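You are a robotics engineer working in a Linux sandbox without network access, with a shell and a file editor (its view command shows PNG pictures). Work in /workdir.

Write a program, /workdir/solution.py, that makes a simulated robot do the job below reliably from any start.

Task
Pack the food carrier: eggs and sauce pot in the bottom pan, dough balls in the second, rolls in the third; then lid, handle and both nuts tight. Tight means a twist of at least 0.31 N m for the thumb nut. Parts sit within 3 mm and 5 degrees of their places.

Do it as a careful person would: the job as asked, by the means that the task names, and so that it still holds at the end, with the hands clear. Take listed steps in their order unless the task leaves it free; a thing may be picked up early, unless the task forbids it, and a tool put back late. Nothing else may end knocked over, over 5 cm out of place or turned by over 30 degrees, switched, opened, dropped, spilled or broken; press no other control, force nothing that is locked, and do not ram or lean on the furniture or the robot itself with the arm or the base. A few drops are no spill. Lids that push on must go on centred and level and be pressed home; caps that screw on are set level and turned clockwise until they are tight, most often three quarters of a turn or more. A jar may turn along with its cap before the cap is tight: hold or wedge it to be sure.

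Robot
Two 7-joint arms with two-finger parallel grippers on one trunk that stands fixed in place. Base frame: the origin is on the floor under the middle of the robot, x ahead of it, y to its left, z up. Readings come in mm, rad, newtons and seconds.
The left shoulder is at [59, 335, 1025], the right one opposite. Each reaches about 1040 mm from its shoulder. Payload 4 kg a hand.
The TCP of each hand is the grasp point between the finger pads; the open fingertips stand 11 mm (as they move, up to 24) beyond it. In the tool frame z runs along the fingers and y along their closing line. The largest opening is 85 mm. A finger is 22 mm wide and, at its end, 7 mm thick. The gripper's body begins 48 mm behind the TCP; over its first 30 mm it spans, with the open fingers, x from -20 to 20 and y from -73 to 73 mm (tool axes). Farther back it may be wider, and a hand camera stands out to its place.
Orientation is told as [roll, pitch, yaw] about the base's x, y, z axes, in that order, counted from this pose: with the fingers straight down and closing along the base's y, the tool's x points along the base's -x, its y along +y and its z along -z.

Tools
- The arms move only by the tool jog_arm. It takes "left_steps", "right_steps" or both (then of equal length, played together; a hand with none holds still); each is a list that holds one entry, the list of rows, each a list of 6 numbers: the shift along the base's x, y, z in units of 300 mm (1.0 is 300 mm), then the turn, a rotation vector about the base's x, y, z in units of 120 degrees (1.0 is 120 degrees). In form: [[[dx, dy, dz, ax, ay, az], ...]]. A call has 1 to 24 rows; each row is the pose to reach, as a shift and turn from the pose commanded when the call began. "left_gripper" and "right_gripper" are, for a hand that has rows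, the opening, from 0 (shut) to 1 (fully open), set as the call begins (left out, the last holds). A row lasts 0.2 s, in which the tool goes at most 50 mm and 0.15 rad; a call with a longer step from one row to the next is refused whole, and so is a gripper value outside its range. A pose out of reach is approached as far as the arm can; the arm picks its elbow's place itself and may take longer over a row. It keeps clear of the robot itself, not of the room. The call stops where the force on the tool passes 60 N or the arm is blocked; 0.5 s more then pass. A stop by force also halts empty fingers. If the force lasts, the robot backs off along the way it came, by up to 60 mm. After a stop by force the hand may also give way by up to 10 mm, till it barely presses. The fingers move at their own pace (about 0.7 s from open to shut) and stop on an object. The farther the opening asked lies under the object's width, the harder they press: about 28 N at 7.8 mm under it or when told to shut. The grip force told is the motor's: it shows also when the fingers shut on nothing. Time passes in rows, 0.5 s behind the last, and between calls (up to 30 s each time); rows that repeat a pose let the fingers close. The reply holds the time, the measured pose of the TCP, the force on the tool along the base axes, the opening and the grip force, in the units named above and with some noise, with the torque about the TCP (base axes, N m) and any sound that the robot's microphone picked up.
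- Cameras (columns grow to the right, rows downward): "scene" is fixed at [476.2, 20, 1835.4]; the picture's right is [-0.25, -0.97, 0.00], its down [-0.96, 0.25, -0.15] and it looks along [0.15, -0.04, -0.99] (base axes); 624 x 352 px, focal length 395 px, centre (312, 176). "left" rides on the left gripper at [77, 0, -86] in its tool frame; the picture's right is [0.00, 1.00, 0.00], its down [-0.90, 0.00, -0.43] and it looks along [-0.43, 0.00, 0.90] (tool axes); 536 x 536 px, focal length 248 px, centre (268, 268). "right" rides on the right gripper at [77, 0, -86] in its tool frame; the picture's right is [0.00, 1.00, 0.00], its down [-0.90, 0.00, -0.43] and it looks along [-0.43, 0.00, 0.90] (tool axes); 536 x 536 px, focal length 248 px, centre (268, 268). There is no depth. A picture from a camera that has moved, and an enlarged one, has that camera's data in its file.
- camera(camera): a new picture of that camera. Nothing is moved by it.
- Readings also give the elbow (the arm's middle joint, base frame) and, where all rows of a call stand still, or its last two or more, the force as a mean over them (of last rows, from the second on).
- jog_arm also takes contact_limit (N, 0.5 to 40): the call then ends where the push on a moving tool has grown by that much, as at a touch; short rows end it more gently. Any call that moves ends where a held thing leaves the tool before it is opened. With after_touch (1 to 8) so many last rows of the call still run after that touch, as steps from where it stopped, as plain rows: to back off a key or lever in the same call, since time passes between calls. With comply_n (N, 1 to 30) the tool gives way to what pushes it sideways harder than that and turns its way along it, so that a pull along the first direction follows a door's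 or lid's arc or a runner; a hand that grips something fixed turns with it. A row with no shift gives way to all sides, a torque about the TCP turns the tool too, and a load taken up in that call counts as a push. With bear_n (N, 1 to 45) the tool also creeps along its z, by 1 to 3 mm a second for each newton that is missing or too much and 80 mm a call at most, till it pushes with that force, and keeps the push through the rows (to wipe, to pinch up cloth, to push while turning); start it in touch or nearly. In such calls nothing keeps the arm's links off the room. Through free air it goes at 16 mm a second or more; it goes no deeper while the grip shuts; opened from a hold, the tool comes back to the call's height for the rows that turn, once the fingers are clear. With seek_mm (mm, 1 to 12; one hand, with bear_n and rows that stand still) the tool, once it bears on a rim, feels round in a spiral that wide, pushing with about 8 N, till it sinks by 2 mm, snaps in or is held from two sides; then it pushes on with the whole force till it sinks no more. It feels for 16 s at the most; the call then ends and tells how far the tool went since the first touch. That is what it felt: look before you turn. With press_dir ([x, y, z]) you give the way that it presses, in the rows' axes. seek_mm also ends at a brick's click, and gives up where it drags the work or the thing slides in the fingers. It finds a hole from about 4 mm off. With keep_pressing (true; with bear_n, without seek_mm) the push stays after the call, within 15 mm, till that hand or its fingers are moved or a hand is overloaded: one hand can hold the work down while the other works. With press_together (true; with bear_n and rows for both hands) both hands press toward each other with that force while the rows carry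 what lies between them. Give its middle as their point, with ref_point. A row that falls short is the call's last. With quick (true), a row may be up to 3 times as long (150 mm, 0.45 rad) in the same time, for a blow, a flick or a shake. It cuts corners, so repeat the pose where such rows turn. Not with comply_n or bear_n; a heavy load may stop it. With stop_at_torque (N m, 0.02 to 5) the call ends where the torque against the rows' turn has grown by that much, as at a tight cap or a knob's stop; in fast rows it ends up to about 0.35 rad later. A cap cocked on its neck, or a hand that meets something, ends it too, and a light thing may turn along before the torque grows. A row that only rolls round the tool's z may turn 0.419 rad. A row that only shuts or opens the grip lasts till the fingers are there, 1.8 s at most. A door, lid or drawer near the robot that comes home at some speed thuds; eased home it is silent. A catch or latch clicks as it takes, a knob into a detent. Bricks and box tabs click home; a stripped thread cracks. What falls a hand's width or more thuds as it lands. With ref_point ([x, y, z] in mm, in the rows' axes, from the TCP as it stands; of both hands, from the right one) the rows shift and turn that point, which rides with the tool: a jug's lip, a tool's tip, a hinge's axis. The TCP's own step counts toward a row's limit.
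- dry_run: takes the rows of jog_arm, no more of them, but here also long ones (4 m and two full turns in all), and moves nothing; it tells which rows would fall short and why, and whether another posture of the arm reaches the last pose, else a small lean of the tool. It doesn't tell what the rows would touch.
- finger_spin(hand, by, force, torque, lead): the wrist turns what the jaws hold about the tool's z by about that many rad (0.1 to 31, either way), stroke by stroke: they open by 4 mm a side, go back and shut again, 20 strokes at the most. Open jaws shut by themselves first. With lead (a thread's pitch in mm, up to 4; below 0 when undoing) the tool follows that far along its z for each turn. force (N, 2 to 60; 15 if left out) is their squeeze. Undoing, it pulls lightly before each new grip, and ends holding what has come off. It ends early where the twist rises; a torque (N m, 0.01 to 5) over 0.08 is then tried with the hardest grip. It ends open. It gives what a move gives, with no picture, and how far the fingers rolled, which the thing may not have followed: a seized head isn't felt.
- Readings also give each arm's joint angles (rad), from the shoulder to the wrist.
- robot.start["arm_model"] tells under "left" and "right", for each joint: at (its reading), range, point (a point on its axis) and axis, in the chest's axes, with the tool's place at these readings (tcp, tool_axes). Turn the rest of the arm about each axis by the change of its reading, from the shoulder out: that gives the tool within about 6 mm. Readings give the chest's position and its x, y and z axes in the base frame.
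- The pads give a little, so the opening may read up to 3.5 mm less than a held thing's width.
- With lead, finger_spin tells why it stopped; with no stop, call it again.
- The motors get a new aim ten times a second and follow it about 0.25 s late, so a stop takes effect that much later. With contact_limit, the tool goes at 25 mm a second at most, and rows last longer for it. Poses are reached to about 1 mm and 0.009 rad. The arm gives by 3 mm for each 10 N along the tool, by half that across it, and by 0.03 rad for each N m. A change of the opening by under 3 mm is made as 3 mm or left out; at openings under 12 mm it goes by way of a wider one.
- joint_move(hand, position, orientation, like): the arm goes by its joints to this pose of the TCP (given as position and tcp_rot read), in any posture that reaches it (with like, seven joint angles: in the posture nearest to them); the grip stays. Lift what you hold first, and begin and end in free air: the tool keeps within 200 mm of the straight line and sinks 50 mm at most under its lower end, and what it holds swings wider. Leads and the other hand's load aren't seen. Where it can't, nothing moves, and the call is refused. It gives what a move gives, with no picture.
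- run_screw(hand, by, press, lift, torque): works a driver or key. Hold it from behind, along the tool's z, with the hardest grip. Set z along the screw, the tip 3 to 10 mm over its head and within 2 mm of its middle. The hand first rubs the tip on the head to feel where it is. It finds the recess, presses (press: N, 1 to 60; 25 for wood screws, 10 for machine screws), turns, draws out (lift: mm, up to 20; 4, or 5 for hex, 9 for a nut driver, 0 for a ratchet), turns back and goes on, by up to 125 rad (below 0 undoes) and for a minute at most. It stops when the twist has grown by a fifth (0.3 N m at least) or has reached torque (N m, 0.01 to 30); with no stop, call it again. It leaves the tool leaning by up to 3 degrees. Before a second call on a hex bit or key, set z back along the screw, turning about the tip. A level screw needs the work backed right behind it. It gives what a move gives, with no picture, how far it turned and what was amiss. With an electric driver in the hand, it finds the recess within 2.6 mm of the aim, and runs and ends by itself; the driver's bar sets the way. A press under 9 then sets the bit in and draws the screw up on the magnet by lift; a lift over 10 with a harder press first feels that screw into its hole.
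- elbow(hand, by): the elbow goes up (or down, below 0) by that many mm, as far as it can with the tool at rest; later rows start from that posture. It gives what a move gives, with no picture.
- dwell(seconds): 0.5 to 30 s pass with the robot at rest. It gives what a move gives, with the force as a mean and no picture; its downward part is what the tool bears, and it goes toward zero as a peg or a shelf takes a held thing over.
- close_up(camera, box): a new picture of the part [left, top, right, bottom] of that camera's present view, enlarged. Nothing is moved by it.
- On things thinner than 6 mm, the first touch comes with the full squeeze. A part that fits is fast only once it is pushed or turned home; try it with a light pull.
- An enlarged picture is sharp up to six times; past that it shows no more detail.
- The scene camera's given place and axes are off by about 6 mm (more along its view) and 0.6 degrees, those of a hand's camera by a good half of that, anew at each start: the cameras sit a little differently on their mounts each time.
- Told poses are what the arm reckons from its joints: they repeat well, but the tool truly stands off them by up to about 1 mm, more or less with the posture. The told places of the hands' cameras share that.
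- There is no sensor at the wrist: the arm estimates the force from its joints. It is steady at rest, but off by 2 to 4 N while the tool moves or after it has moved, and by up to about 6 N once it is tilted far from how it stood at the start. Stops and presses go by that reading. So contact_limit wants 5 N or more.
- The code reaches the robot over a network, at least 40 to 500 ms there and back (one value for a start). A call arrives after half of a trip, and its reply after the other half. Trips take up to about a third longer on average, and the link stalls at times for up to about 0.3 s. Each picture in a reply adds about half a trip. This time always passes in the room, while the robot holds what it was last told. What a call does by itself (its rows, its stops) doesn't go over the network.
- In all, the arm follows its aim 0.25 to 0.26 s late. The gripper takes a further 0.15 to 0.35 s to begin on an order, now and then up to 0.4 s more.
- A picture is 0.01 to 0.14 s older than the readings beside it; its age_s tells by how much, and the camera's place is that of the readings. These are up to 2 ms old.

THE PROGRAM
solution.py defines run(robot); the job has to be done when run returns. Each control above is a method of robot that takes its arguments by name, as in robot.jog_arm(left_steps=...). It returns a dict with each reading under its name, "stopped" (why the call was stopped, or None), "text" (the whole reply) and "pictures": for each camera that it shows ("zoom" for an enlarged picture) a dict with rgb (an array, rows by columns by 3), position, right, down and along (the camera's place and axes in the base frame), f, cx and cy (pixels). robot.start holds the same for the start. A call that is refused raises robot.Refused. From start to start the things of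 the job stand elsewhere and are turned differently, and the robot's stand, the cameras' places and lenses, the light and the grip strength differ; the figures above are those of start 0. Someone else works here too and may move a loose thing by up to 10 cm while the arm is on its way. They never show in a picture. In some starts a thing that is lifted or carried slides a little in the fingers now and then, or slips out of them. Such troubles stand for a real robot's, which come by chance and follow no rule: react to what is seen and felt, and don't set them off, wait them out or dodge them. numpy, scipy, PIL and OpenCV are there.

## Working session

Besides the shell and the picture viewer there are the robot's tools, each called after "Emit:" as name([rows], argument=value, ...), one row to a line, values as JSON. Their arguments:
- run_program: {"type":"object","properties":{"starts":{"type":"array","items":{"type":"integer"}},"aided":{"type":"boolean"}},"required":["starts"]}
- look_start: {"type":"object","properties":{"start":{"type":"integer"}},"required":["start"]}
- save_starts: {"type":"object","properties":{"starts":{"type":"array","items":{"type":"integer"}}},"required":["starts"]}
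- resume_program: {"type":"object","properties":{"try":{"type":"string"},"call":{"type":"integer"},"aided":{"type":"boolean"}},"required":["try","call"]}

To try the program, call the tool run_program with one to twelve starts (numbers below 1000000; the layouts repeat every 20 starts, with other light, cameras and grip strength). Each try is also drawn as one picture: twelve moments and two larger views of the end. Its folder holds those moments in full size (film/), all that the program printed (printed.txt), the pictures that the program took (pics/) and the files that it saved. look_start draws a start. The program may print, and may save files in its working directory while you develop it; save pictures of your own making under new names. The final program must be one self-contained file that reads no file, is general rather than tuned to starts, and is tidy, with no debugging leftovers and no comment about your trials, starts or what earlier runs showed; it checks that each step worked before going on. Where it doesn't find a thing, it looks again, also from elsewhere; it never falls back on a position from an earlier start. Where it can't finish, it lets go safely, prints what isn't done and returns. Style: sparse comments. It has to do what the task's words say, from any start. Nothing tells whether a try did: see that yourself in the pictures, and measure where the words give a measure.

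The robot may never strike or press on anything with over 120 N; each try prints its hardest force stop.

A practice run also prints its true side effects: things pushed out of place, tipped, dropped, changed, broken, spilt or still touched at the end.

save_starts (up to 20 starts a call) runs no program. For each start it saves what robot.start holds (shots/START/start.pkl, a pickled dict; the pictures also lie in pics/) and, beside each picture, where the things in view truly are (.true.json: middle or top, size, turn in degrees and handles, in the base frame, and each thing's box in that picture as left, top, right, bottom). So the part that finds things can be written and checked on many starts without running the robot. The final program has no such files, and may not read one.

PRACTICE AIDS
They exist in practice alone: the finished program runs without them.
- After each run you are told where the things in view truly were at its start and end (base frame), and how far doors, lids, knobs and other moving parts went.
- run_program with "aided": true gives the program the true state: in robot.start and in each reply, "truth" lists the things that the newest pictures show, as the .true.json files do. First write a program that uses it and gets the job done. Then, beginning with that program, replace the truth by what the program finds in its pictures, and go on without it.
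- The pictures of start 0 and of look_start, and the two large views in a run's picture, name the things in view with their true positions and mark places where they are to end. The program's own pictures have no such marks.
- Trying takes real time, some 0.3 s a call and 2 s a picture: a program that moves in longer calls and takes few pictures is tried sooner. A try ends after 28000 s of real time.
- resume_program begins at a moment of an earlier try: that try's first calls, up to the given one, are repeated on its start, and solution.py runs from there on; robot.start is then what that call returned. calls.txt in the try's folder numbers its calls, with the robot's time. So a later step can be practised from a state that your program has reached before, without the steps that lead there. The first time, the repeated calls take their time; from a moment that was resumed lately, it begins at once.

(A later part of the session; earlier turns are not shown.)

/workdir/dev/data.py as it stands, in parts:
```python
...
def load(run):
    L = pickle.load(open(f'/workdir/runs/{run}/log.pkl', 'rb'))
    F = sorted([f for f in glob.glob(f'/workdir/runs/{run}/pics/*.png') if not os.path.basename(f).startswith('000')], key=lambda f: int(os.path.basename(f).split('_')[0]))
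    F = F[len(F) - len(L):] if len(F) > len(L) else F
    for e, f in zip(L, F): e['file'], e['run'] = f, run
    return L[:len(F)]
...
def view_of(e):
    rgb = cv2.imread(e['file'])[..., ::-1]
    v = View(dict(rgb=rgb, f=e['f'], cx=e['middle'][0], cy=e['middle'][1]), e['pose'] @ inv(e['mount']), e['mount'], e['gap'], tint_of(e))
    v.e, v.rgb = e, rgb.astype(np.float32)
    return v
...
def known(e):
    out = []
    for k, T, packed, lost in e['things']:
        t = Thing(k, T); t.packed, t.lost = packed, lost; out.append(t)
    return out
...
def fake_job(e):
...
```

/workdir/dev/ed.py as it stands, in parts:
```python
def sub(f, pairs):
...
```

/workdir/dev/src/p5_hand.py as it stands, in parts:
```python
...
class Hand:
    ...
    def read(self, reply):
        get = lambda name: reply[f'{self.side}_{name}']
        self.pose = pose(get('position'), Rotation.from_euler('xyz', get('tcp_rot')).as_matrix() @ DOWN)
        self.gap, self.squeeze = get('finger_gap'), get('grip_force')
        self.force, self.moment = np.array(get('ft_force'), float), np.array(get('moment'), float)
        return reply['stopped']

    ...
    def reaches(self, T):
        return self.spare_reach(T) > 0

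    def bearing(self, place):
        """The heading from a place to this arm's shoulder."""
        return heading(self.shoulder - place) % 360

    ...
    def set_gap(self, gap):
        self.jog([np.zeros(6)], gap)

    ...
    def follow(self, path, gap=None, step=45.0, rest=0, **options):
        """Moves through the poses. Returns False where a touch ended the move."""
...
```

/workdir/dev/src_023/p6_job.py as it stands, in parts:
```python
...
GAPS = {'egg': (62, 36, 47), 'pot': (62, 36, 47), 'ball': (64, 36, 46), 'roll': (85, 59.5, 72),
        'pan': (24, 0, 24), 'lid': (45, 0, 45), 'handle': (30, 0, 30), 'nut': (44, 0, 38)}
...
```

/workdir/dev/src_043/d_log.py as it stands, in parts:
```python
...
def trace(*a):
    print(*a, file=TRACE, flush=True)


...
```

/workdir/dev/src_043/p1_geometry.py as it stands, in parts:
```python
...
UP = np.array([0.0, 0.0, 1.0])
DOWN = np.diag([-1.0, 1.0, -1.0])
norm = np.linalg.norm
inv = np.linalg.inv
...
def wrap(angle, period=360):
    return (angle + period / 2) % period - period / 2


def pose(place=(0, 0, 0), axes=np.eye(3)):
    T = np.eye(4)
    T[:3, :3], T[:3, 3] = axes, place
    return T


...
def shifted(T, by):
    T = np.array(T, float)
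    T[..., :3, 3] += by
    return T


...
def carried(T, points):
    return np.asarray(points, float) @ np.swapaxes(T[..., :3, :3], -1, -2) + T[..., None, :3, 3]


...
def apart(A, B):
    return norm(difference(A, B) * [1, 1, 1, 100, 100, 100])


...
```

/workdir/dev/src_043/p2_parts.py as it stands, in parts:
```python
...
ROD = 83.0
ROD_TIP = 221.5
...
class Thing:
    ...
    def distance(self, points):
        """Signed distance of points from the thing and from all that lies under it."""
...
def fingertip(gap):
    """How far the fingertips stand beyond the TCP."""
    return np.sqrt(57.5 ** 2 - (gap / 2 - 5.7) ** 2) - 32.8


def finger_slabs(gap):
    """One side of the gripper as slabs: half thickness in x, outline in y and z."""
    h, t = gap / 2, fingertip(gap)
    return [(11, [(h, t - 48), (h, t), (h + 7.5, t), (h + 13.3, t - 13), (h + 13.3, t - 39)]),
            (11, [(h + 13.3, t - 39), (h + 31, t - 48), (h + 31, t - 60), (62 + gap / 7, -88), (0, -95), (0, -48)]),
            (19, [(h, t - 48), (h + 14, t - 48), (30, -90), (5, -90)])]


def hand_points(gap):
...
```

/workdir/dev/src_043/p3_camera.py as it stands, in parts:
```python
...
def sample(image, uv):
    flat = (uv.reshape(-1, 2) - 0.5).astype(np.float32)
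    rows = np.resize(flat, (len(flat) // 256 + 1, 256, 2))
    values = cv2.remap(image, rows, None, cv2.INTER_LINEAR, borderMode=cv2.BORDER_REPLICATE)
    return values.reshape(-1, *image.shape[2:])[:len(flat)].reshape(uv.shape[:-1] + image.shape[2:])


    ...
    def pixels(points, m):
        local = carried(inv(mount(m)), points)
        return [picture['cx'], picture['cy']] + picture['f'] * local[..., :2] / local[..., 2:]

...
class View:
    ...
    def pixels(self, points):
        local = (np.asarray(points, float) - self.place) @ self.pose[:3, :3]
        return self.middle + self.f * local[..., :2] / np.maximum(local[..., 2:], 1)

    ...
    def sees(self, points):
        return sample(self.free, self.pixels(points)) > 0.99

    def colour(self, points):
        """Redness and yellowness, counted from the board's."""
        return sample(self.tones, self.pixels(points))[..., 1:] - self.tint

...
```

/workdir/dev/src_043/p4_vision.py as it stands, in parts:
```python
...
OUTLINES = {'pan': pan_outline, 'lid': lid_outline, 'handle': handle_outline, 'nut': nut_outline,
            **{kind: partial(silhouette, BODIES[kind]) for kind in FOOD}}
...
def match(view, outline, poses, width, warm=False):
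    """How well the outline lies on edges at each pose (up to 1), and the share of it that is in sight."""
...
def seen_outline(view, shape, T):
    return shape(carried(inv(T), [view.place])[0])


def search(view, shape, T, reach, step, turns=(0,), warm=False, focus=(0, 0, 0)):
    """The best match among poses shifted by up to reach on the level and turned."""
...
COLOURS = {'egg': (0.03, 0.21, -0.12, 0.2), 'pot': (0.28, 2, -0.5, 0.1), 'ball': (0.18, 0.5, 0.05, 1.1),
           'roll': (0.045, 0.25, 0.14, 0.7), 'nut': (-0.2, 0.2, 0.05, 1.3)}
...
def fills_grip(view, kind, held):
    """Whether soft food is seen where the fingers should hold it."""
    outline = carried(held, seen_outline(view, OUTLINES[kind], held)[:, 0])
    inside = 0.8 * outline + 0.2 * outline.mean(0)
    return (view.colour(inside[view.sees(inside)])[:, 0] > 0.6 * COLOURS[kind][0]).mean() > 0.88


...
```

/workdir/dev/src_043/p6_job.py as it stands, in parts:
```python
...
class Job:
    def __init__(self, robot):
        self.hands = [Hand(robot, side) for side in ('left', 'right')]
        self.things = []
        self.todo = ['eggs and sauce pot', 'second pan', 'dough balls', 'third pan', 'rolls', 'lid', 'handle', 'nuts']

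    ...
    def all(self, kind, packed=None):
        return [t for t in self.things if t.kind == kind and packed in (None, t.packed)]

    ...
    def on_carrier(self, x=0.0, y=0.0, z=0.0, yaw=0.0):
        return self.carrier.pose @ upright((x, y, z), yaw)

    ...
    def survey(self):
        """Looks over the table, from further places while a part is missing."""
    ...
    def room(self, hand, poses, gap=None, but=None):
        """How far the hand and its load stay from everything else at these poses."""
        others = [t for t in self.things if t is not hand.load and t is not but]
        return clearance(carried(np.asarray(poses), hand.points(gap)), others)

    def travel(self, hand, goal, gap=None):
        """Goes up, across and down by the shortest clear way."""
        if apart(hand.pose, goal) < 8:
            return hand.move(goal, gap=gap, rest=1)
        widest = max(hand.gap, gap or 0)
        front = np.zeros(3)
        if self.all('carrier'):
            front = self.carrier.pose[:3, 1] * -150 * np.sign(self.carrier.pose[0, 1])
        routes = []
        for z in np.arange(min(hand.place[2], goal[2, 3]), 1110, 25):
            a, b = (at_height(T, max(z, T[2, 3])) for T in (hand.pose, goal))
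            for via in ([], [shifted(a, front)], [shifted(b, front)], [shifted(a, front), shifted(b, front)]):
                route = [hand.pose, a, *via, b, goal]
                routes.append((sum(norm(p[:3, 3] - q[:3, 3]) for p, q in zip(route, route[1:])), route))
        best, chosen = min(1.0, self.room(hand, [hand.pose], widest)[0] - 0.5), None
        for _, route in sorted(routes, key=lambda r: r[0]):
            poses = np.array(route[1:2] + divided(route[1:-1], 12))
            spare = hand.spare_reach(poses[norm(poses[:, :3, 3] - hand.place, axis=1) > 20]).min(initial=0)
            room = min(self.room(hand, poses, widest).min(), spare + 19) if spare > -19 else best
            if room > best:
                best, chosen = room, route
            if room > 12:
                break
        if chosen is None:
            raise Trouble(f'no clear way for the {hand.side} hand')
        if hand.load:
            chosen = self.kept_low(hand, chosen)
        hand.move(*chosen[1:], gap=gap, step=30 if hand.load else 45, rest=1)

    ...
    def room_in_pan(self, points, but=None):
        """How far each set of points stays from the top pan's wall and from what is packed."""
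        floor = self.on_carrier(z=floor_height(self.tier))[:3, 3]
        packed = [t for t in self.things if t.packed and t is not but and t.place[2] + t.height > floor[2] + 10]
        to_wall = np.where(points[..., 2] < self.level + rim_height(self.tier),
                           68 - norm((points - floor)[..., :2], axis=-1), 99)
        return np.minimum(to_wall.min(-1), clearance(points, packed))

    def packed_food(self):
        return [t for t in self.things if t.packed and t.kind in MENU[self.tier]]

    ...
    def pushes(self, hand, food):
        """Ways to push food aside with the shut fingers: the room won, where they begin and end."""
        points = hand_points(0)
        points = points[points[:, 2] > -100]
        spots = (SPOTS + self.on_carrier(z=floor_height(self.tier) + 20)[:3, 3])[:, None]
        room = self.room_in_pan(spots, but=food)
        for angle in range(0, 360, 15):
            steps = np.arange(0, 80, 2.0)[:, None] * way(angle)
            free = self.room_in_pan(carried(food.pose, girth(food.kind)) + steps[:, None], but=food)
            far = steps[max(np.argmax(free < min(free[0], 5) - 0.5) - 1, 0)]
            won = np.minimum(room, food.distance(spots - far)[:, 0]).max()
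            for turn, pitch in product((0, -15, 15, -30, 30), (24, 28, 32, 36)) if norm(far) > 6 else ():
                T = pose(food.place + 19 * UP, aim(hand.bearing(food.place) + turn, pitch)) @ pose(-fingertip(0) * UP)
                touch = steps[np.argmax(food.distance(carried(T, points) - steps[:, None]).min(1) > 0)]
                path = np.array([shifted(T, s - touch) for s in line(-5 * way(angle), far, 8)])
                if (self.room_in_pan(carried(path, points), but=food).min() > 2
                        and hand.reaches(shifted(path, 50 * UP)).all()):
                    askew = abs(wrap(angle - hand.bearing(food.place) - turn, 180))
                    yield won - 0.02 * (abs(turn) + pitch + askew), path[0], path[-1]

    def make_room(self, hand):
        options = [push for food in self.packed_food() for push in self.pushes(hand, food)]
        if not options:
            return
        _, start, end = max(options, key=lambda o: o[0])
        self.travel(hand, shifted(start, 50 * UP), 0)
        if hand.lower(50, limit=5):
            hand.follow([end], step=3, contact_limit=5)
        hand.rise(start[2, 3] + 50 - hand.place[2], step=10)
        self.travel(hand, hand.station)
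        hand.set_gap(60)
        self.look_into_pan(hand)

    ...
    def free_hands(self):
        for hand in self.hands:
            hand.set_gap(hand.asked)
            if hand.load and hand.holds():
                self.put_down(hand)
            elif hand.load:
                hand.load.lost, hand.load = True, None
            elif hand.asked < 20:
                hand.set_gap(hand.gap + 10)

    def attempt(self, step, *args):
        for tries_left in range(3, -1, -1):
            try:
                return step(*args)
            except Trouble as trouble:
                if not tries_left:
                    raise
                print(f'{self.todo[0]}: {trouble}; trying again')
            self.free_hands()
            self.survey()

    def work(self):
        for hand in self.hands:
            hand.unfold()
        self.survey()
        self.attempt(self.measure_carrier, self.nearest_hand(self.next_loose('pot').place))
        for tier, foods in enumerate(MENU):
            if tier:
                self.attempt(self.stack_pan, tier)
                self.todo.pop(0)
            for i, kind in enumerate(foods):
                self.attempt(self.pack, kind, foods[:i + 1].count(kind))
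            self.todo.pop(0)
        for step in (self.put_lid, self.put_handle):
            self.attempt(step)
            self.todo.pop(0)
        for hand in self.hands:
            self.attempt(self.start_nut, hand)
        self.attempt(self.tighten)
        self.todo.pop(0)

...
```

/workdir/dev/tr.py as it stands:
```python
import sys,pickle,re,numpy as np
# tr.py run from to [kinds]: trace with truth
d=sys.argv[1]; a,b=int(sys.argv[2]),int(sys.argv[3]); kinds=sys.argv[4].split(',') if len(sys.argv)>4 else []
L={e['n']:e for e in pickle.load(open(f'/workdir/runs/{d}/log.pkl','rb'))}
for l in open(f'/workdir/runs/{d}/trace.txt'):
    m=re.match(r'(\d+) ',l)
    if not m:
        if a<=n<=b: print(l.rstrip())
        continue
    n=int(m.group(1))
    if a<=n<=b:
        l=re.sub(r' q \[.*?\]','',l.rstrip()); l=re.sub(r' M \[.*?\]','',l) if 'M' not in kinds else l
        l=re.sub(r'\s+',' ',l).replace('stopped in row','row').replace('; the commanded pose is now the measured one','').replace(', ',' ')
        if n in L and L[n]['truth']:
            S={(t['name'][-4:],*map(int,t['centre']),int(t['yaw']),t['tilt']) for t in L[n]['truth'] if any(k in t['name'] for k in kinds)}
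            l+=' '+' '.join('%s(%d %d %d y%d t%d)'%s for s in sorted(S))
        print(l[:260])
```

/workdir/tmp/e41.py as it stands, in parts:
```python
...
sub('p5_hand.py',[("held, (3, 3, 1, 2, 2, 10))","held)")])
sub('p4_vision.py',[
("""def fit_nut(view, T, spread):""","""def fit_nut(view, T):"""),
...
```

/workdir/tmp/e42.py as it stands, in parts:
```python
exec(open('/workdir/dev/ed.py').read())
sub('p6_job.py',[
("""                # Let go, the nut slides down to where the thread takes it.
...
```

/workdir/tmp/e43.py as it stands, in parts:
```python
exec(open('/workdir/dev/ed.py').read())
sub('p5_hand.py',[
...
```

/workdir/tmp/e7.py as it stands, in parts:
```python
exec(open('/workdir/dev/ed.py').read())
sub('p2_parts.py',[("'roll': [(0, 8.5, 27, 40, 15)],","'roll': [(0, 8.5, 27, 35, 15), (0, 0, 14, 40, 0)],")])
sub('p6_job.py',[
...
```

```bash
cd /workdir; python3 dev/tr.py 044_start305 186 226 roll; cat dev/data.py
```

```text
186 324.0 jog r pack/pick/travel 10 p [759.4 -346.5 826.6] [ 0. 22.1 -178.8] F [0.5 1.3 -0.9] gap 85.1 0.1
187 None camera right pack/pick/look roll(674 -345 748 y-90 t0) roll(764 -345 748 y-90 t0)
188 326.0 jog r pack/pick/travel 4 p [759.6 -344.8 790.0] [ -0.1 22.1 179. ] F [0.5 1.0 -1.3] gap 85.1 0.1
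189 None camera right pack/pick/look roll(674 -345 748 y-90 t0) roll(764 -345 748 y-90 t0)
190 327.3 jog r pack/pick 1 p [759.0 -345.7 790.5] [ -0.1 22.1 179. ] F [0.5 1.2 -0.9] gap 85.1 0.1
191 329.4 jog r pack/pick/lower 7 p [759.4 -345.4 756.0] [ -0.1 22.1 179. ] F [1.0 -0.7 0.6] gap 85.1 0.1
192 331.8 jog r pack/pick/take/pinch/set_gap 1 p [759.2 -345.6 756.6] [ 0. 21.9 179. ] F [0.9 0.3 -1.6] gap 61.2 1.4 STOP row 1 (right hand): the held thing left the tool; the commanded pose is now the
193 333.1 jog r pack/pick/take/pinch 3 p [759.1 -345.5 756.3] [ 0. 21.9 179. ] F [1.0 -0.1 -1.5] gap 61.2 1.4
194 334.5 jog r pack/pick/take/pinch 3 p [759.1 -345.5 756.3] [ 0. 21.9 179. ] F [1.0 0.0 -1.6] gap 61.2 0.9
195 335.8 jog r pack/pick/rise 3 p [758.9 -345.7 786.9] [ 0. 21.9 179. ] F [0.0 0.3 -2.1] gap 61.2 1.7
196 341.6 jog r pack/travel 24 p [764.3 34.5 942.2] [ -0.2 22. -173.2] F [-0.8 0.0 -1.0] gap 61.2 1.3
197 None camera right pack/look roll(674 -345 748 y-90 t0) roll(773 35 935 y-82 t0)
198 343.3 jog r pack/travel 2 p [764.4 37.5 943.3] [ 0.1 22.2 -172.7] F [-0.6 0.1 -0.5] gap 61.2 1.5
199 346.4 jog r pack/lower 12 p [764.2 37.3 884.4] [ 0.2 22.1 -172.8] F [1.8 -0.7 -0.3] gap 61.2 1.2
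200 347.7 jog r pack/let_go/set_gap 1 p [764.0 37.1 884.2] [ 0.1 22.1 -172.8] F [1.1 0.0 0.0] gap 72.0 0.1
201 349.8 jog r pack/rise 6 p [763.6 37.2 942.1] [ 0.2 22.1 -172.8] F [0.3 -0.9 -1.3] gap 72.0 0.0
202 351.8 jog r pack/look_into_pan/view_from_above/travel 6 p [733.8 11.9 964.8] [ 0.1 25.3 -152.7] F [-0.3 1.1 0.0] gap 72.0 0.1
203 None camera right pack/look_into_pan/look roll(674 -345 748 y-90 t0) roll(777 37 866 y-94 t0)
204 None close_up right pack/look_into_pan/look roll(674 -345 748 y-90 t0) roll(777 37 866 y-94 t0)
205 357.5 jog r pack/make_room/travel 9 p [814.6 22.0 935.9] [ 0. 28. -167.5] F [-0.2 -0.2 -0.3] gap 0.0 28.8
206 360.1 jog r pack/make_room/lower 10 p [815.1 23.1 903.5] [ 0.1 27.9 -167.4] F [0.3 0.5 0.3] gap 0.0 29.2 STOP row 9 (right hand): the force on the tool changed by as much as was asked; the
207 361.4 jog r pack/make_room/lower 4 p [815.2 22.7 903.6] [ 0.2 27.9 -167.4] F [1.4 2.0 -0.6] gap 0.0 28.6 STOP row 3 (right hand): the force on the tool changed by as much as was asked; the
208 362.9 jog r pack/make_room/rise 4 p [814.9 22.2 936.7] [ 0. 28.1 -167.5] F [1.1 0.6 -1.7] gap 0.0 28.5
209 367.0 jog r pack/make_room/travel 15 p [540.3 -268.2 1009.0] [ -0.1 25.6 179.6] F [0.1 0.3 -0.3] gap 0.0 28.5
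210 368.5 jog r pack/make_room/set_gap 1 p [539.7 -267.6 1009.2] [ -0.1 25.6 179.6] F [0.9 0.0 -0.9] gap 60.8 0.2
211 371.4 jog r pack/make_room/look_into_pan/view_from_above/travel 11 p [733.9 10.9 964.4] [ 0. 25.4 -152.7] F [-1.3 -0.3 -0.9] gap 60.8 0.2
212 None camera right pack/make_room/look_into_pan/look roll(674 -345 748 y-90 t0) roll(777 37 866 y-94 t0)
213 None close_up right pack/make_room/look_into_pan/look roll(674 -345 748 y-90 t0) roll(777 37 866 y-94 t0)
214 375.8 jog r pack/make_room/travel 5 p [814.2 21.4 935.9] [ 0.1 27.9 -167.4] F [0.2 0.6 -1.4] gap 0.0 28.3
215 378.3 jog r pack/make_room/lower 10 p [814.4 22.7 903.6] [ 0.4 27.9 -167.2] F [0.9 0.4 0.6] gap 0.0 28.4 STOP row 9 (right hand): the force on the tool changed by as much as was asked; the
216 379.7 jog r pack/make_room/lower 4 p [814.1 22.3 904.2] [ 0.5 27.8 -167.3] F [1.9 1.4 -1.5] gap 0.0 28.3 STOP row 3 (right hand): the force on the tool changed by as much as was asked; the
217 381.3 jog r pack/make_room/rise 4 p [814.5 21.7 936.2] [ -0.3 28. -167.8] F [1.1 0.1 -2.4] gap 0.0 28.4
218 385.2 jog r pack/make_room/travel 15 p [539.5 -268.3 1009.1] [ -0.2 25.4 -179.9] F [-1.5 0.4 -0.2] gap 0.0 29.0
219 387.0 jog r pack/make_room/set_gap 1 p [539.4 -268.4 1009.2] [ -0.1 25.4 -179.9] F [-1.5 0.4 -0.2] gap 60.5 0.0
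220 389.9 jog r pack/make_room/look_into_pan/view_from_above/travel 11 p [733.3 11.3 964.9] [ 0.3 25.6 -153. ] F [0.7 1.3 -0.7] gap 60.5 0.0
221 None camera right pack/make_room/look_into_pan/look roll(674 -345 748 y-90 t0) roll(777 37 866 y-94 t0)
222 None close_up right pack/make_room/look_into_pan/look roll(674 -345 748 y-90 t0) roll(777 37 866 y-94 t0)
223 395.2 jog r pack/make_room/travel 5 p [815.3 21.8 936.3] [ 0. 28.2 -167.5] F [-0.2 0.8 -2.1] gap 0.0 31.9
224 397.7 jog r pack/make_room/lower 10 p [815.2 23.3 903.3] [ 0.1 28. -167.4] F [0.6 1.4 1.4] gap 0.0 32.4 STOP row 9 (right hand): the force on the tool changed by as much as was asked; the
225 399.1 jog r pack/make_room/lower 4 p [815.1 23.1 903.3] [ 0.2 28. -167.3] F [1.8 1.8 -0.2] gap 0.0 32.1 STOP row 3 (right hand): the force on the tool changed by as much as was asked; the
226 400.7 jog r pack/make_room/rise 4 p [815.1 21.3 936.6] [ 0. 28.2 -167.5] F [-1.0 1.5 -1.2] gap 0.0 31.9
import pickle, glob, os, json, sys, time, numpy as np, cv2
for _p in ('p1_geometry', 'p2_parts', 'p3_camera', 'p4_vision', 'p5_hand', 'p6_job'):
    _f = f'/workdir/dev/src/{_p}.py'
    if os.path.exists(_f): exec(compile(open(_f).read(), _f, 'exec'))
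np.set_printoptions(suppress=True, linewidth=220, precision=2)
NAMES = {'stacking pan': 'pan', 'boiled egg': 'egg', 'sauce pot': 'pot', 'dough ball': 'ball', 'knotted roll': 'roll',
         'carrier lid': 'lid', 'carrier handle': 'handle', 'thumb nut': 'nut', 'bottom pan': 'carrier'}
HALF = {'pan': 29, 'egg': 20.5, 'pot': 19.3, 'ball': 17, 'roll': 20, 'lid': 14, 'handle': 34.7, 'nut': 8, 'carrier': 110.8}
def load(run):
    L = pickle.load(open(f'/workdir/runs/{run}/log.pkl', 'rb'))
    F = sorted([f for f in glob.glob(f'/workdir/runs/{run}/pics/*.png') if not os.path.basename(f).startswith('000')], key=lambda f: int(os.path.basename(f).split('_')[0]))
    F = F[len(F) - len(L):] if len(F) > len(L) else F
    for e, f in zip(L, F): e['file'], e['run'] = f, run
    return L[:len(F)]
TINTS = {}
def tint_of(e):
    key = e['run'], e['side']
    if key not in TINTS:
        TINTS[key] = np.zeros(2)
        v = view_of([f for f in load(e['run']) if f['side'] == e['side']][0])
        pts = np.array([(x, y, 728) for y in range(-40, 200, 5) for x in (660, 670, 680)])
        TINTS[key] = np.median(v.colour(pts)[v.sees(pts)], 0)
    return TINTS[key]
def draw(v, shape, T, im=None, col=(0, 255, 0), k=1):
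    im = cv2.resize(v.rgb, None, fx=k, fy=k, interpolation=cv2.INTER_CUBIC).clip(0, 255).astype(np.uint8) if im is None else im
    for u in v.pixels(carried(T, seen_outline(v, shape, T)[:, 0])): cv2.circle(im, tuple(int(round(16 * (k * c - .5))) for c in u), 14, col, -1, cv2.LINE_AA, 4)
    return im
def crop(im, v, place, half, k=1):
    u = v.pixels([place])[0] * k; h = int(half * v.scale(place) * k)
    return cv2.getRectSubPix(im, (2 * h, 2 * h), (float(u[0]), float(u[1])))
RUNS = [f'018_start{s}' for s in range(1, 7)] + [f'022_start{s}' for s in range(7, 19)]
def view_of(e):
    rgb = cv2.imread(e['file'])[..., ::-1]
    v = View(dict(rgb=rgb, f=e['f'], cx=e['middle'][0], cy=e['middle'][1]), e['pose'] @ inv(e['mount']), e['mount'], e['gap'], tint_of(e))
    v.e, v.rgb = e, rgb.astype(np.float32)
    return v
def truths(e):
    out = []
    for t in e['truth'] or []:
        if t['name'] in NAMES:
            k = NAMES[t['name']]; th = Thing(k, upright(np.array(t['centre'], float) - HALF[k] * UP, t['yaw'])); th.tilt = t['tilt']
            if not any(o.kind == k and norm(o.place - th.place) < 2 for o in out): out.append(th)
    return out
def known(e):
    out = []
    for k, T, packed, lost in e['things']:
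        t = Thing(k, T); t.packed, t.lost = packed, lost; out.append(t)
    return out
def sheet(images, cols, name, size=None):
    ims = [np.clip(i, 0, 255).astype(np.uint8) for i in images]
    ims = [cv2.cvtColor(i, cv2.COLOR_GRAY2RGB) if i.ndim == 2 else i for i in ims]
    if size: ims = [cv2.resize(i, (size, int(size * i.shape[0] / i.shape[1])), interpolation=cv2.INTER_AREA if size < i.shape[1] else cv2.INTER_CUBIC) for i in ims]
    h, w = max(i.shape[0] for i in ims), max(i.shape[1] for i in ims)
    out = np.zeros((h * ((len(ims) + cols - 1) // cols), w * cols, 3), np.uint8)
    for k, i in enumerate(ims): out[k // cols * h:k // cols * h + i.shape[0], k % cols * w:k % cols * w + i.shape[1]] = i
    cv2.imwrite('/workdir/tmp/' + name, out[..., ::-1])
def fake_job(e):
    job = Job.__new__(Job); job.things = known(e); job.hands = []
    st = pickle.load(open('/workdir/shots/0/start.pkl', 'rb'))
    for side in ('left', 'right'):
        h = Hand.__new__(Hand); h.side = side; h.load = h.grip = None; h.gap = 85; h.mount = e['mount']
        h.shoulder = np.add(st['chest position'], st['arm_model'][side]['point'][1])
        h.station = h.pose = pose((540, 0.8 * h.shoulder[1], 1010), aim(180, LOOKING_DOWN))
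        if side == e['side']: h.pose, h.gap = e['tool'], e['gap']
        job.hands.append(h)
    return job, job.hands[e['side'] == 'right']
```

```bash
cd /workdir; for r in 044_start302 044_start309 041_start213 041_start219 041_start220; do echo == $r; grep -n "make_room" runs/$r/trace.txt | grep -v "look\|set_gap" | cut -d' ' -f1-20 | sed 's/ M \[.*//' | cut -c1-150; done; cat > dev/t_push.py <<'E'
exec(open('/workdir/dev/data.py').read())
L=load('044_start305')
e=[e for e in L if e['n']==212][0]
job,hand=fake_job(e)
print([(t.kind,t.place,t.yaw) for t in job.things if t.packed])
T=pose((815.1,23.1,903.5),Rotation.from_euler('xyz',[0.1,27.9,-167.4],degrees=True).as_matrix()@DOWN)
P=hand_points(0); W=carried(T,P)
for t in job.things:
    if t.packed:
        d=t.distance(W); print(t.kind,d.min(),P[d.argmin()],W[d.argmin()])
print('rod tips in tool frame',carried(inv(T),[job.on_carrier(x,0,ROD_TIP)[:3,3] for x in (-ROD,ROD)]))
print(finger_slabs(0))
E
python3 dev/t_push.py
```

```text
== 044_start302
204:204 314.2 jog r pack/make_room/travel 5 p [808.4, 32.4, 935.7] [   0.    27.9 -167.2] F
205:205 317.5 jog r pack/make_room/lower 10 p [808.3, 32.4, 887.4] [   0.    27.9 -167.2] F
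206:206 319.7 jog r pack/make_room 8 p [787.4, 33.0, 886.2] [   0.1   27.9 -167.7] F [2.3,
207:207 321.4 jog r pack/make_room/rise 5 p [787.1, 32.4, 935.4] [   0.1   27.9 -167.8] F [0.9,
208:208 324.6 jog r pack/make_room/travel 12 p [539.7, -267.2, 1010.9] [ -0.3  25.5 179.7] F [0.2, 0.0, 0.4] M
== 044_start309
207:207 334.6 jog r pack/make_room/travel 6 p [809.6, 18.2, 935.8] [   0.4   27.9 -167.3] F [-0.7,
208:208 336.8 jog r pack/make_room/lower 10 p [809.0, 19.2, 906.9] [   0.6   27.8 -167.3] F [-1.0,
209:209 338.1 jog r pack/make_room/lower 5 p [808.8, 18.7, 907.3] [   0.6   27.8 -167.6] F [-2.7,
210:210 339.3 jog r pack/make_room/rise 3 p [809.1, 17.9, 935.5] [   0.4   27.9 -167.5] F [-1.0,
211:211 342.9 jog r pack/make_room/travel 13 p [540.0, -268.4, 1010.3] [  -0.4   25.7 -179.9] F [-0.6, 0.9,
216:216 351.8 jog r pack/make_room/travel 5 p [809.5, 17.8, 936.3] [   0.2   28.  -167.2] F
217:217 354.1 jog r pack/make_room/lower 10 p [809.2, 19.1, 907.9] [   0.4   28.  -167.2] F
218:218 355.3 jog r pack/make_room/lower 5 p [809.5, 18.6, 908.2] [   0.4   28.  -167.5] F
219:219 356.6 jog r pack/make_room/rise 3 p [809.8, 18.3, 936.7] [   0.2   28.1 -167.4] F [-0.3,
220:220 360.1 jog r pack/make_room/travel 13 p [539.3, -268.6, 1009.2] [ -0.2  25.6 179.7] F [0.3, 1.3, -0.8] M
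== 041_start213
231:230 361.1 jog r pack/make_room/travel 6 p [808.8, 19.6, 935.3] [   0.2   27.8 -167.3] F [1.5,
232:231 363.3 jog r pack/make_room/lower 10 p [808.7, 19.7, 906.5] [   0.3   27.7 -167.4] F [-0.3,
233:232 364.5 jog r pack/make_room/rise 3 p [808.7, 19.1, 936.1] [   0.2   27.7 -167.3] F [1.7,
234:233 368.0 jog r pack/make_room/travel 13 p [540.2, -266.9, 1010.4] [ -0.2  25.9 179.7] F [0.5, 0.7, -1.9] M
239:238 376.1 jog r pack/make_room/travel 5 p [808.3, 18.5, 936.0] [   0.2   28.1 -167.7] F [1.5,
240:239 378.6 jog r pack/make_room/lower 10 p [806.8, 21.6, 901.9] [   0.6   28.  -167.6] F
241:240 380.1 jog r pack/make_room/rise 4 p [808.4, 18.3, 936.8] [   0.2   28.1 -167.7] F [1.1,
242:241 383.6 jog r pack/make_room/travel 13 p [540.4, -267.2, 1010.5] [ -0.1  25.4 180. ] F [-0.4, 0.1, -3.5]
247:246 391.7 jog r pack/make_room/travel 5 p [809.1, 19.6, 935.7] [   0.2   28.1 -167.4] F [0.7,
248:247 393.9 jog r pack/make_room/lower 10 p [808.9, 20.7, 905.1] [   0.3   28.1 -167.5] F [-1.3,
249:248 395.4 jog r pack/make_room/rise 4 p [809.5, 19.6, 936.5] [   0.1   28.1 -167.5] F [0.4,
250:249 398.9 jog r pack/make_room/travel 13 p [539.5, -267.5, 1010.0] [   0.2   25.5 -179.8] F [-0.6,
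== 041_start219
213:213 313.9 jog r pack/make_room/travel 5 p [807.7, 33.0, 935.8] [  -0.4   28.  -167.9] F [-0.6,
214:214 316.5 jog r pack/make_room/lower 10 p [807.9, 33.1, 886.2] [  -0.4   28.1 -167.8] F [0.2, 0.6,
215:215 318.4 jog r pack/make_room 7 p [786.8, 32.6, 886.9] [   0.    28.  -167.3]
216:216 320.2 jog r pack/make_room/rise 6 p [786.8, 32.6, 938.1] [  -0.1   28.  -167.4] F [1.1,
217:217 323.2 jog r pack/make_room/travel 12 p [540.0, -268.1, 1009.0] [  0.1  25.5 179.9] F [-0.5, 1.5, -0.2]
== 041_start220
225:224 341.7 jog r pack/make_room/travel 6 p [813.6, 48.9, 935.0] [  -0.3   32.  -152.6] F [-2.7,
226:225 344.3 jog r pack/make_room/lower 10 p [813.2, 49.0, 884.5] [  -0.3   32.  -152.6] F [-4.0,
227:226 346.5 jog r pack/make_room 8 p [790.7, 43.2, 884.9] [   0.3   31.8 -152.3] F [-1.3,
228:227 348.1 jog r pack/make_room/rise 5 p [791.4, 42.7, 934.4] [   0.2   31.8 -152.4] F [-3.0,
229:228 351.3 jog r pack/make_room/travel 13 p [539.3, -267.6, 1009.6] [   0.2   25.7 -179.9] F [-2.6,
[('carrier', array([788.85,  39.21, 727.34]), np.float64(-89.91690616448636)), ('pot', array([755.41,  23.17, 739.34]), np.float64(0.202592841458109)), ('ball', array([809.36,  18.14, 792.04]), np.float64(0.00719054437184965)), ('ball', array([760.1 ,  26.24, 792.04]), np.float64(0.00719054437184965)), ('ball', array([792.3 ,  75.23, 792.04]), np.float64(0.00719054437184965)), ('roll', array([776.73,  37.74, 845.24]), np.float64(-94.34262630310488)), ('egg', array([790.26,  72.78, 739.34]), np.float64(63.887322518252226)), ('egg', array([814.36,  17.48, 739.34]), np.float64(-14.890504867347753)), ('pan', array([788.85,  39.21, 841.24]), np.float64(-89.91690616448636)), ('pan', array([788.85,  39.21, 788.04]), np.float64(-89.91690616448636))]
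carrier 10.083201704305727 [-11.    48.22 -64.7 ] [786.52 -32.58 955.61]
pot 105.94580890963398 [-11.    -7.5   24.42] [815.14  30.75 876.76]
ball 44.96748804783522 [-11.     3.75  24.42] [817.59  19.77 876.78]
ball 63.39155523819085 [-11.    -7.5   24.42] [815.14  30.75 876.76]
ball 60.18193287382981 [-11.    -7.5   24.42] [815.14  30.75 876.76]
roll 13.762674671080791 [-11.    -9.43  20.08] [812.74  32.2  880.59]
egg 103.74016609699584 [-11.    -7.5   24.42] [815.14  30.75 876.76]
egg 95.44574491662172 [-11.     7.5   24.42] [818.4   16.11 876.79]
pan 15.935450394635694 [11.    7.5  24.42] [837.38  20.35 887.08]
pan 43.3003208415833 [-11.     7.5   24.42] [818.4   16.11 876.79]
rod tips in tool frame [[  17.58 -102.4   -42.18]
 [ -14.22   59.68  -58.73]]
[(11, [(0.0, np.float64(-23.583219244700594)), (0.0, np.float64(24.416780755299406)), (7.5, np.float64(24.416780755299406)), (13.3, np.float64(11.416780755299406)), (13.3, np.float64(-14.583219244700594))]), (11, [(13.3, np.float64(-14.583219244700594)), (31.0, np.float64(-23.583219244700594)), (31.0, np.float64(-35.583219244700594)), (62.0, -88), (0, -95), (0, -48)]), (19, [(0.0, np.float64(-23.583219244700594)), (14.0, np.float64(-23.583219244700594)), (30, -90), (5, -90)])]
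```

```bash
cd /workdir; cat > dev/t_sq.py <<'E'
import re,glob,numpy as np
for d in sorted(glob.glob('/workdir/runs/04[014]_*/trace.txt')):
    out=[];cur=[]
    for l in open(d):
        m=re.search(r'gap ([\d.]+) ([\d.]+)',l)
        if not m: continue
        g,f=map(float,m.groups())
        if 36<g<43 and 'pack' in l and f<8 and 'set_gap' not in l: cur.append(f)
        elif cur: out.append(cur);cur=[]
    print(d.split('/')[-2],*out)
E
python3 dev/t_sq.py; python3 - <<'E'
import cv2,numpy as np
im=cv2.imread('/workdir/runs/043_start302/pics/152_right.png')[...,::-1]
im=cv2.GaussianBlur(im.astype(np.float32),(0,0),1)
np.set_printoptions(linewidth=200,precision=2,suppress=True)
t=np.log(im+8)
print('tint',(t[...,0]-t[...,1])[100:200,10:60].mean())
print((t[...,0]-t[...,1])[276:372:6,222:320:6]); print(im[276:372:6,222:320:6,1].astype(int))
E
```

```text
040_start211 [1.3, 1.8, 0.8, 1.3, 1.9, 1.0] [0.6, 1.4, 0.9, 0.7, 1.1, 0.9] [2.1, 1.7, 1.4, 1.7, 1.6, 1.0]
040_start212 [1.6, 1.6, 1.6, 1.3, 1.6, 1.5] [1.0, 0.6, 0.5, 1.0, 0.7, 0.4, 1.2] [1.7, 1.6, 1.5, 1.7, 1.4, 1.6]
040_start213 [0.8, 0.8, 0.9, 0.5, 1.2, 0.9] [0.7, 0.8, 0.9, 1.0, 0.9, 1.0] [0.9, 1.3, 1.2, 1.0, 0.8, 1.2]
040_start214 [0.2, 1.0, 0.8, 0.2, 0.7, 0.3, 0.8] [1.3, 1.3, 1.2, 1.0, 1.6, 1.1] [1.0, 1.0, 1.0, 1.6, 0.6, 1.2]
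040_start215 [1.5, 1.9, 1.5, 1.2, 1.4, 1.8] [1.1, 0.8, 1.0, 1.0, 0.7, 0.6, 1.5] [0.7, 0.5, 0.8, 1.1, 0.9, 0.9, 1.3]
040_start216 [0.6, 0.7, 0.9, 0.5, 0.4, 0.0, 0.8] [0.8, 1.2, 0.7, 0.5, 0.2, 1.1, 0.4] [1.0, 0.6, 1.2, 1.2, 1.0, 0.6, 1.2]
040_start217 [1.7, 1.4, 1.3, 1.6, 1.3, 1.3] [1.8, 2.3, 1.0, 1.8, 1.3, 2.0] [1.3, 1.1, 1.1, 1.1, 1.4, 1.1]
040_start218 [1.8, 2.0, 1.6, 1.7, 1.6, 0.8] [1.3, 1.6, 1.1, 1.4, 0.8, 1.1] [1.4, 1.1, 1.2, 1.3, 0.7, 1.3]
041_start213 [1.1, 1.8, 1.5, 0.9, 0.8, 1.1] [0.9, 1.2, 0.6, 1.0, 0.7, 2.0] [1.5, 1.6, 1.0, 0.9, 1.1, 1.1]
041_start214 [1.9, 1.8, 1.5, 1.3, 1.1, 0.9] [1.3, 1.3, 1.5, 1.3, 1.3, 1.3] [1.8, 0.9, 0.7, 1.1, 1.1, 1.4]
041_start219 [1.2, 1.4, 1.1, 0.7, 1.1, 1.1] [1.4, 1.5, 0.9, 1.2, 1.2, 1.1] [1.2, 1.3, 1.4, 1.0, 1.7, 1.3]
041_start220 [1.6, 1.1, 1.5, 1.3, 1.3, 1.7] [1.4, 1.5, 0.7, 0.8, 0.9, 0.9] [2.6, 2.1, 1.6, 1.8, 1.3, 1.3, 1.9, 1.2]
041_start221 [0.9, 0.8, 0.5, 1.4, 0.9, 1.2] [1.0, 0.9, 0.8, 0.9, 1.3, 0.9, 1.1] [1.2, 1.2, 1.0, 1.0, 1.5, 1.0]
041_start222 [1.8, 1.3, 1.1, 1.1, 1.5, 1.1] [1.2, 0.9, 1.5, 0.6, 0.5, 0.9] [0.9, 1.2, 0.9, 1.5, 1.0, 1.6]
041_start223 [1.9, 1.5, 1.6, 1.6, 1.5, 0.0] [1.4, 0.8, 1.1, 0.8, 1.4, 1.0] [0.4, 0.7, 0.4, 1.1, 0.8, 0.6, 0.2]
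041_start224 [0.9, 0.5, 0.8, 0.3, 1.1, 0.7, 0.9] [1.3, 1.5, 1.2, 0.8, 0.9, 1.5] [1.2, 1.3, 0.9, 0.9, 0.8, 0.6]
044_start302 [2.2, 1.7, 2.3, 1.5, 1.7, 2.1] [1.3, 0.8, 1.2, 0.8, 1.5, 1.6] [1.1, 1.4, 1.2, 1.2, 1.0, 0.9]
044_start305 [1.9, 1.4, 1.6, 1.7, 1.6, 1.3] [0.7, 0.5, 0.4, 0.2, 0.9, 0.7] [1.8, 1.5, 1.3, 1.3, 1.5, 2.1]
044_start309 [1.2, 1.7, 0.8, 0.6, 1.7, 1.9] [1.1, 1.2, 1.5, 0.8, 1.3, 1.2] [0.6, 1.0, 1.0, 1.4, 0.6, 1.1, 1.2, 1.0]
tint 0.23986284
[[0.11 0.11 0.12 0.12 0.13 0.14 0.14 0.14 0.15 0.14 0.14 0.13 0.12 0.12 0.11 0.11 0.11]
 [0.1  0.12 0.12 0.14 0.14 0.15 0.21 0.28 0.27 0.21 0.16 0.16 0.14 0.13 0.12 0.11 0.11]
 [0.08 0.11 0.13 0.14 0.2  0.34 0.4  0.42 0.41 0.4  0.36 0.21 0.15 0.13 0.13 0.11 0.11]
 [0.11 0.13 0.14 0.21 0.4  0.45 0.45 0.45 0.46 0.45 0.44 0.41 0.3  0.16 0.14 0.12 0.12]
 [0.12 0.14 0.17 0.37 0.44 0.46 0.47 0.45 0.47 0.47 0.46 0.45 0.43 0.32 0.16 0.12 0.11]
 [0.12 0.19 0.29 0.43 0.47 0.47 0.5  0.49 0.48 0.49 0.47 0.46 0.47 0.41 0.24 0.14 0.12]
 [0.12 0.21 0.32 0.43 0.46 0.47 0.5  0.5  0.49 0.49 0.48 0.47 0.47 0.43 0.27 0.17 0.11]
 [0.15 0.23 0.32 0.42 0.46 0.48 0.49 0.5  0.49 0.5  0.48 0.47 0.46 0.41 0.24 0.2  0.11]
 [0.18 0.23 0.3  0.43 0.48 0.47 0.47 0.48 0.5  0.5  0.48 0.46 0.44 0.38 0.24 0.22 0.13]
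 [0.21 0.25 0.28 0.4  0.45 0.45 0.48 0.49 0.49 0.49 0.48 0.45 0.41 0.31 0.24 0.24 0.17]
 [0.21 0.28 0.25 0.35 0.4  0.45 0.46 0.46 0.47 0.46 0.43 0.43 0.39 0.28 0.19 0.25 0.17]
 [0.2  0.29 0.24 0.35 0.4  0.43 0.45 0.46 0.47 0.46 0.42 0.38 0.34 0.27 0.13 0.25 0.2 ]
 [0.21 0.25 0.19 0.36 0.4  0.44 0.46 0.47 0.46 0.46 0.43 0.4  0.35 0.18 0.12 0.25 0.2 ]
 [0.2  0.19 0.18 0.27 0.36 0.38 0.42 0.45 0.45 0.42 0.41 0.41 0.32 0.19 0.17 0.24 0.21]
 [0.19 0.24 0.24 0.25 0.29 0.33 0.37 0.4  0.41 0.39 0.39 0.32 0.28 0.24 0.22 0.22 0.18]
 [0.18 0.28 0.27 0.32 0.33 0.34 0.33 0.29 0.29 0.28 0.28 0.3  0.3  0.28 0.25 0.24 0.2 ]]
[[ 66  62  59  57  55  51  47  45  45  48  51  56  60  62  65  67  69]
 [ 79  58  54  52  48  41  37  36  34  38  42  47  53  57  59  62  65]
 [144  62  46  43  38  35  35  36  36  36  37  39  45  50  52  57  59]
 [ 75  41  36  34  36  39  39  40  41  40  40  37  36  38  42  45  49]
 [ 49  30  25  31  37  37  38  42  41  42  42  43  39  34  27  38  51]
 [ 47  24  22  30  39  39  37  39  40  40  42  43  41  32  23  27  48]
 [ 36  21  21  30  37  37  37  38  39  40  42  43  39  30  20  24  48]
 [ 25  20  18  29  36  37  37  37  38  38  40  42  39  26  18  21  40]
 [ 23  18  15  26  35  36  36  35  35  35  37  37  34  21  15  20  28]
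 [ 23  18  12  18  27  32  32  32  33  34  32  31  24  18  15  19  23]
 [ 25  18  10  14  19  24  27  31  32  31  25  22  18  13  15  18  25]
 [ 25  16   8  12  16  20  22  23  25  24  20  16  14  10  15  19  25]
 [ 25  15   8  10  16  19  20  22  23  22  19  15  13  10  12  20  25]
 [ 26  31  31  18  16  16  17  17  18  16  15  14  12  15  25  23  23]
 [ 25  25  27  25  24  19  14  10  12  14  12  21  27  29  32  27  23]
 [ 26  19  24  21  18  18  18  19  19  21  22  22  23  25  29  23  22]]
```

```bash
cd /workdir; cat > dev/t_holds2.py <<'E'
exec(open('/workdir/dev/data.py').read())
def sc(view, kind, held):
    outline = carried(held, seen_outline(view, OUTLINES[kind], held)[:, 0])
    ring8 = 0.8 * outline + 0.2 * outline.mean(0)
    old=(view.colour(ring8[view.sees(ring8)])[:, 0] > 0.6 * COLOURS[kind][0]).mean()
    inside = np.vstack([k * outline + (1-k) * outline.mean(0) for k in (0.5,0.8)])
    inside=inside[view.sees(inside)]
    red=view.colour(inside)[:, 0] > 0.6 * COLOURS[kind][0]
    light=sample(view.tones, view.pixels(inside))[:,0]
    dark=light<np.median(light[red]) if red.any() else red
    return old, red.mean(), (red|dark).mean()
pos,neg=[],[]
for run in [os.path.basename(d) for d in sorted(glob.glob('/workdir/runs/04[014]_*'))]:
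    L=load(run)
    for i,e in enumerate(L):
        if e['load'] in ('ball','roll') and e['tag'].startswith('pack'):
            s=sc(view_of(e),e['load'],e['tool']@inv(e['grip']))
            if 'holds' in e['tag']: print(run,e['n'],e['tag'],e['load'],np.array(s))
            else:
                pos.append((e['load']=='roll',*s))
                j=max(k for k in range(i) if L[k]['load'] is None)
                for f in (L[j],L[j-1]): neg.append((e['load']=='roll',*sc(view_of(f),e['load'],f['tool']@inv(e['grip']))))
                if run=='044_start302' and e['load']=='ball':
                    for n in ('152','155'):
                        f=dict(e,file=f'/workdir/runs/043_start302/pics/{n}_right.png'); print('302',n,np.array(sc(view_of(f),'ball',e['tool']@inv(e['grip']))))
pos,neg=np.array(pos),np.array(neg)
for k in (0,1):
    print('pos',k,(pos[:,0]==k).sum(),np.percentile(pos[pos[:,0]==k],[0,5,50],axis=0)[:,1:].T); print('neg',k,np.percentile(neg[neg[:,0]==k],[50,95,100],axis=0)[:,1:].T)
E
python3 dev/t_holds2.py
```

```text
040_start212 128 pack/travel/holds ball [1. 1. 1.]
040_start214 156 pack/pick/rise/holds ball [1. 1. 1.]
040_start214 160 pack/travel/holds ball [1. 1. 1.]
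040_start216 136 pack/travel/holds ball [1. 1. 1.]
040_start216 139 pack/travel/holds ball [1. 1. 1.]
040_start216 158 pack/travel/holds ball [1. 1. 1.]
040_start216 162 pack/lower/holds ball [1. 1. 1.]
040_start217 248 pack/pick/rise/holds roll [0.83 0.84 0.9 ]
041_start223 113 pack/lower/holds ball [0.44 0.72 1.  ]
041_start223 176 pack/lower/holds ball [1. 1. 1.]
041_start224 105 pack/pick/rise/holds ball [1. 1. 1.]
302 152 [0.82 0.91 1.  ]
302 155 [0.88 0.94 1.  ]
302 152 [0.85 0.93 1.  ]
302 155 [0.88 0.94 1.  ]
302 152 [0.88 0.94 1.  ]
302 155 [0.93 0.96 1.  ]
044_start305 124 pack/pick/rise/holds ball [1. 1. 1.]
044_start305 126 pack/travel/holds ball [1. 1. 1.]
pos 0 57 [[0.95 1.   1.  ]
 [0.94 1.   1.  ]
 [0.94 1.   1.  ]]
neg 0 [[0.4  0.57 0.62]
 [0.53 0.79 0.81]
 [0.56 0.82 1.  ]]
pos 1 37 [[1. 1. 1.]
 [1. 1. 1.]
 [1. 1. 1.]]
neg 1 [[0.56 0.85 0.97]
 [0.75 0.93 0.99]
 [0.8  0.97 1.  ]]
```

```bash
cd /workdir; python3 - <<'E'
exec(open('/workdir/dev/ed.py').read())
sub('p2_parts.py',[("""            (11, [(h + 13.3, t - 39), (h + 31, t - 48), (h + 31, t - 60), (62 + gap / 7, -88), (0, -95), (0, -48)]),
""","""            (11, [(h + 13.3, t - 39), (h + 31, t - 48), (h + 31, t - 60), knuckle, (45, -100), (0, -48)]),
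"""),("""    h, t = gap / 2, fingertip(gap)
""","""    h, t, knuckle = gap / 2, fingertip(gap), (63 + gap / 8, -64 - 0.28 * gap)
""")])
sub('p4_vision.py',[("""    return (view.colour(inside[view.sees(inside)])[:, 0] > 0.6 * COLOURS[kind][0]).mean() > 0.88
""","""    red = view.colour(inside[view.sees(inside)])[:, 0] > 0.6 * COLOURS[kind][0]
    return red.mean() > (0.88 if kind == 'roll' else 0.7)
""")])
sub('p6_job.py',[("""        self.things = []
""","""        self.things, self.blocked = [], []
"""),("""        widest = max(hand.gap, gap or 0)
""","""        widest = max(hand.gap, gap or 0)
        if widest > hand.gap + 2 and self.room(hand, [hand.pose], widest)[0] < 4:
            self.travel(hand, goal)
            return hand.set_gap(gap)
"""),("""                if (self.room_in_pan(carried(path, points), but=food).min() > 2
                        and hand.reaches(shifted(path, 50 * UP)).all()):
                    askew = abs(wrap(angle - hand.bearing(food.place) - turn, 180))
                    yield won - 0.02 * (abs(turn) + pitch + askew), path[0], path[-1]
""","""                spare = self.room_in_pan(carried(path, points), but=food).min()
                if spare > 2 and hand.reaches(shifted(path, 50 * UP)).all():
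                    askew = abs(wrap(angle - hand.bearing(food.place) - turn, 180))
                    yield won + 0.3 * min(spare, 7) - 0.02 * (abs(turn) + pitch + askew), path[0], path[-1]
"""),("""        options = [push for food in self.packed_food() for push in self.pushes(hand, food)]
""","""        options = [push for food in self.packed_food() for push in self.pushes(hand, food)
                   if all(apart(push[1], T) > 12 for T in self.blocked)]
"""),("""            hand.follow([end], step=3, contact_limit=5)
""","""            hand.follow([end], step=3, contact_limit=5)
        if norm(hand.place - end[:3, 3]) > norm(start[:3, 3] - end[:3, 3]) - 8:
            self.blocked.append(start)
"""),("""            elif hand.load:
                hand.load.lost, hand.load = True, None
""","""            elif hand.load:
                hand.set_gap(GAPS[hand.load.kind][2])
                hand.load.lost, hand.load = True, None
"""),(("""    def attempt(self, step, *args):""","""    def work(self):"""),"""    def attempt(self, step, *args):
        for tries in range(5):
            try:
                if tries:
                    self.free_hands()
                    self.survey()
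                return step(*args)
            except Trouble as trouble:
                if tries == 4:
                    raise
                print(f'{self.todo[0]}: {trouble}; trying again')

""")])
E
cat > dev/t_clear.py <<'E'
exec(open('/workdir/dev/data.py').read())
import re, collections
res=collections.defaultdict(list)
for d in sorted(glob.glob('/workdir/runs/'+sys.argv[1])):
    L=pickle.load(open(d+'/log.pkl','rb'))
    for l in open(d+'/trace.txt'):
        m=re.match(r'(\d+) \S+ jog (\w) (\S+) \d+ p \[(.*?)\] \[(.*?)\] F.*gap ([\d.]+)',l)
        if not m: continue
        n=int(m.group(1)); es=[e for e in L if e['n']<=n and e['things']]
        if not es: continue
        c=[t for t in known(es[-1]) if t.kind=='carrier']
        if not c: continue
        T=pose(eval(m.group(4)),Rotation.from_euler('xyz',[float(x) for x in m.group(5).split()],degrees=True).as_matrix()@DOWN)
        P=hand_points(float(m.group(6))); P=P[P[:,2]<-30]
        dd=c[0].distance(carried(T,P))
        res[m.group(3)].append((round(dd.min(),1),os.path.basename(d)[-3:],n,'STOP' if 'STOP' in l else ''))
for k,v in res.items():
    v.sort()
    if v[0][0]<8: print(k,len(v),[(float(a),*b) for a,*b in v[:6]], 'med',v[len(v)//2][0])
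E
python3 dev/t_clear.py '04[14]_*' | cut -c1-250
```

```text
pack/travel 178 [(6.1, '222', 142, ''), (6.6, '224', 146, ''), (7.0, '214', 143, ''), (7.5, '309', 148, ''), (7.6, '214', 145, ''), (7.7, '213', 167, '')] med 12.2
pack/lower 89 [(-2.3, '309', 39, ''), (-1.9, '305', 39, ''), (-1.7, '219', 39, ''), (-1.4, '221', 69, ''), (-1.4, '302', 39, ''), (-1.0, '224', 39, '')] med 9.9
pack/let_go/set_gap 86 [(-2.3, '305', 40, ''), (-2.3, '309', 40, ''), (-1.7, '219', 40, ''), (-1.5, '221', 70, ''), (-1.3, '224', 40, ''), (-0.9, '302', 40, '')] med 9.1
pack/rise 88 [(4.2, '222', 145, ''), (4.5, '224', 149, ''), (5.2, '309', 151, ''), (5.5, '214', 148, ''), (5.7, '213', 170, ''), (6.1, '220', 168, '')] med 11.7
pack/make_room/lower 50 [(1.2, '305', 308, 'STOP'), (1.5, '305', 309, 'STOP'), (1.6, '305', 248, 'STOP'), (1.9, '305', 266, 'STOP'), (1.9, '305', 341, 'STOP'), (1.9, '305', 342, 'STOP')] med 2.5
pack/make_room 7 [(6.3, '221', 244, ''), (8.4, '224', 215, ''), (9.0, '220', 226, ''), (9.3, '219', 215, ''), (9.5, '302', 206, ''), (10.8, '214', 208, '')] med 9.3
```

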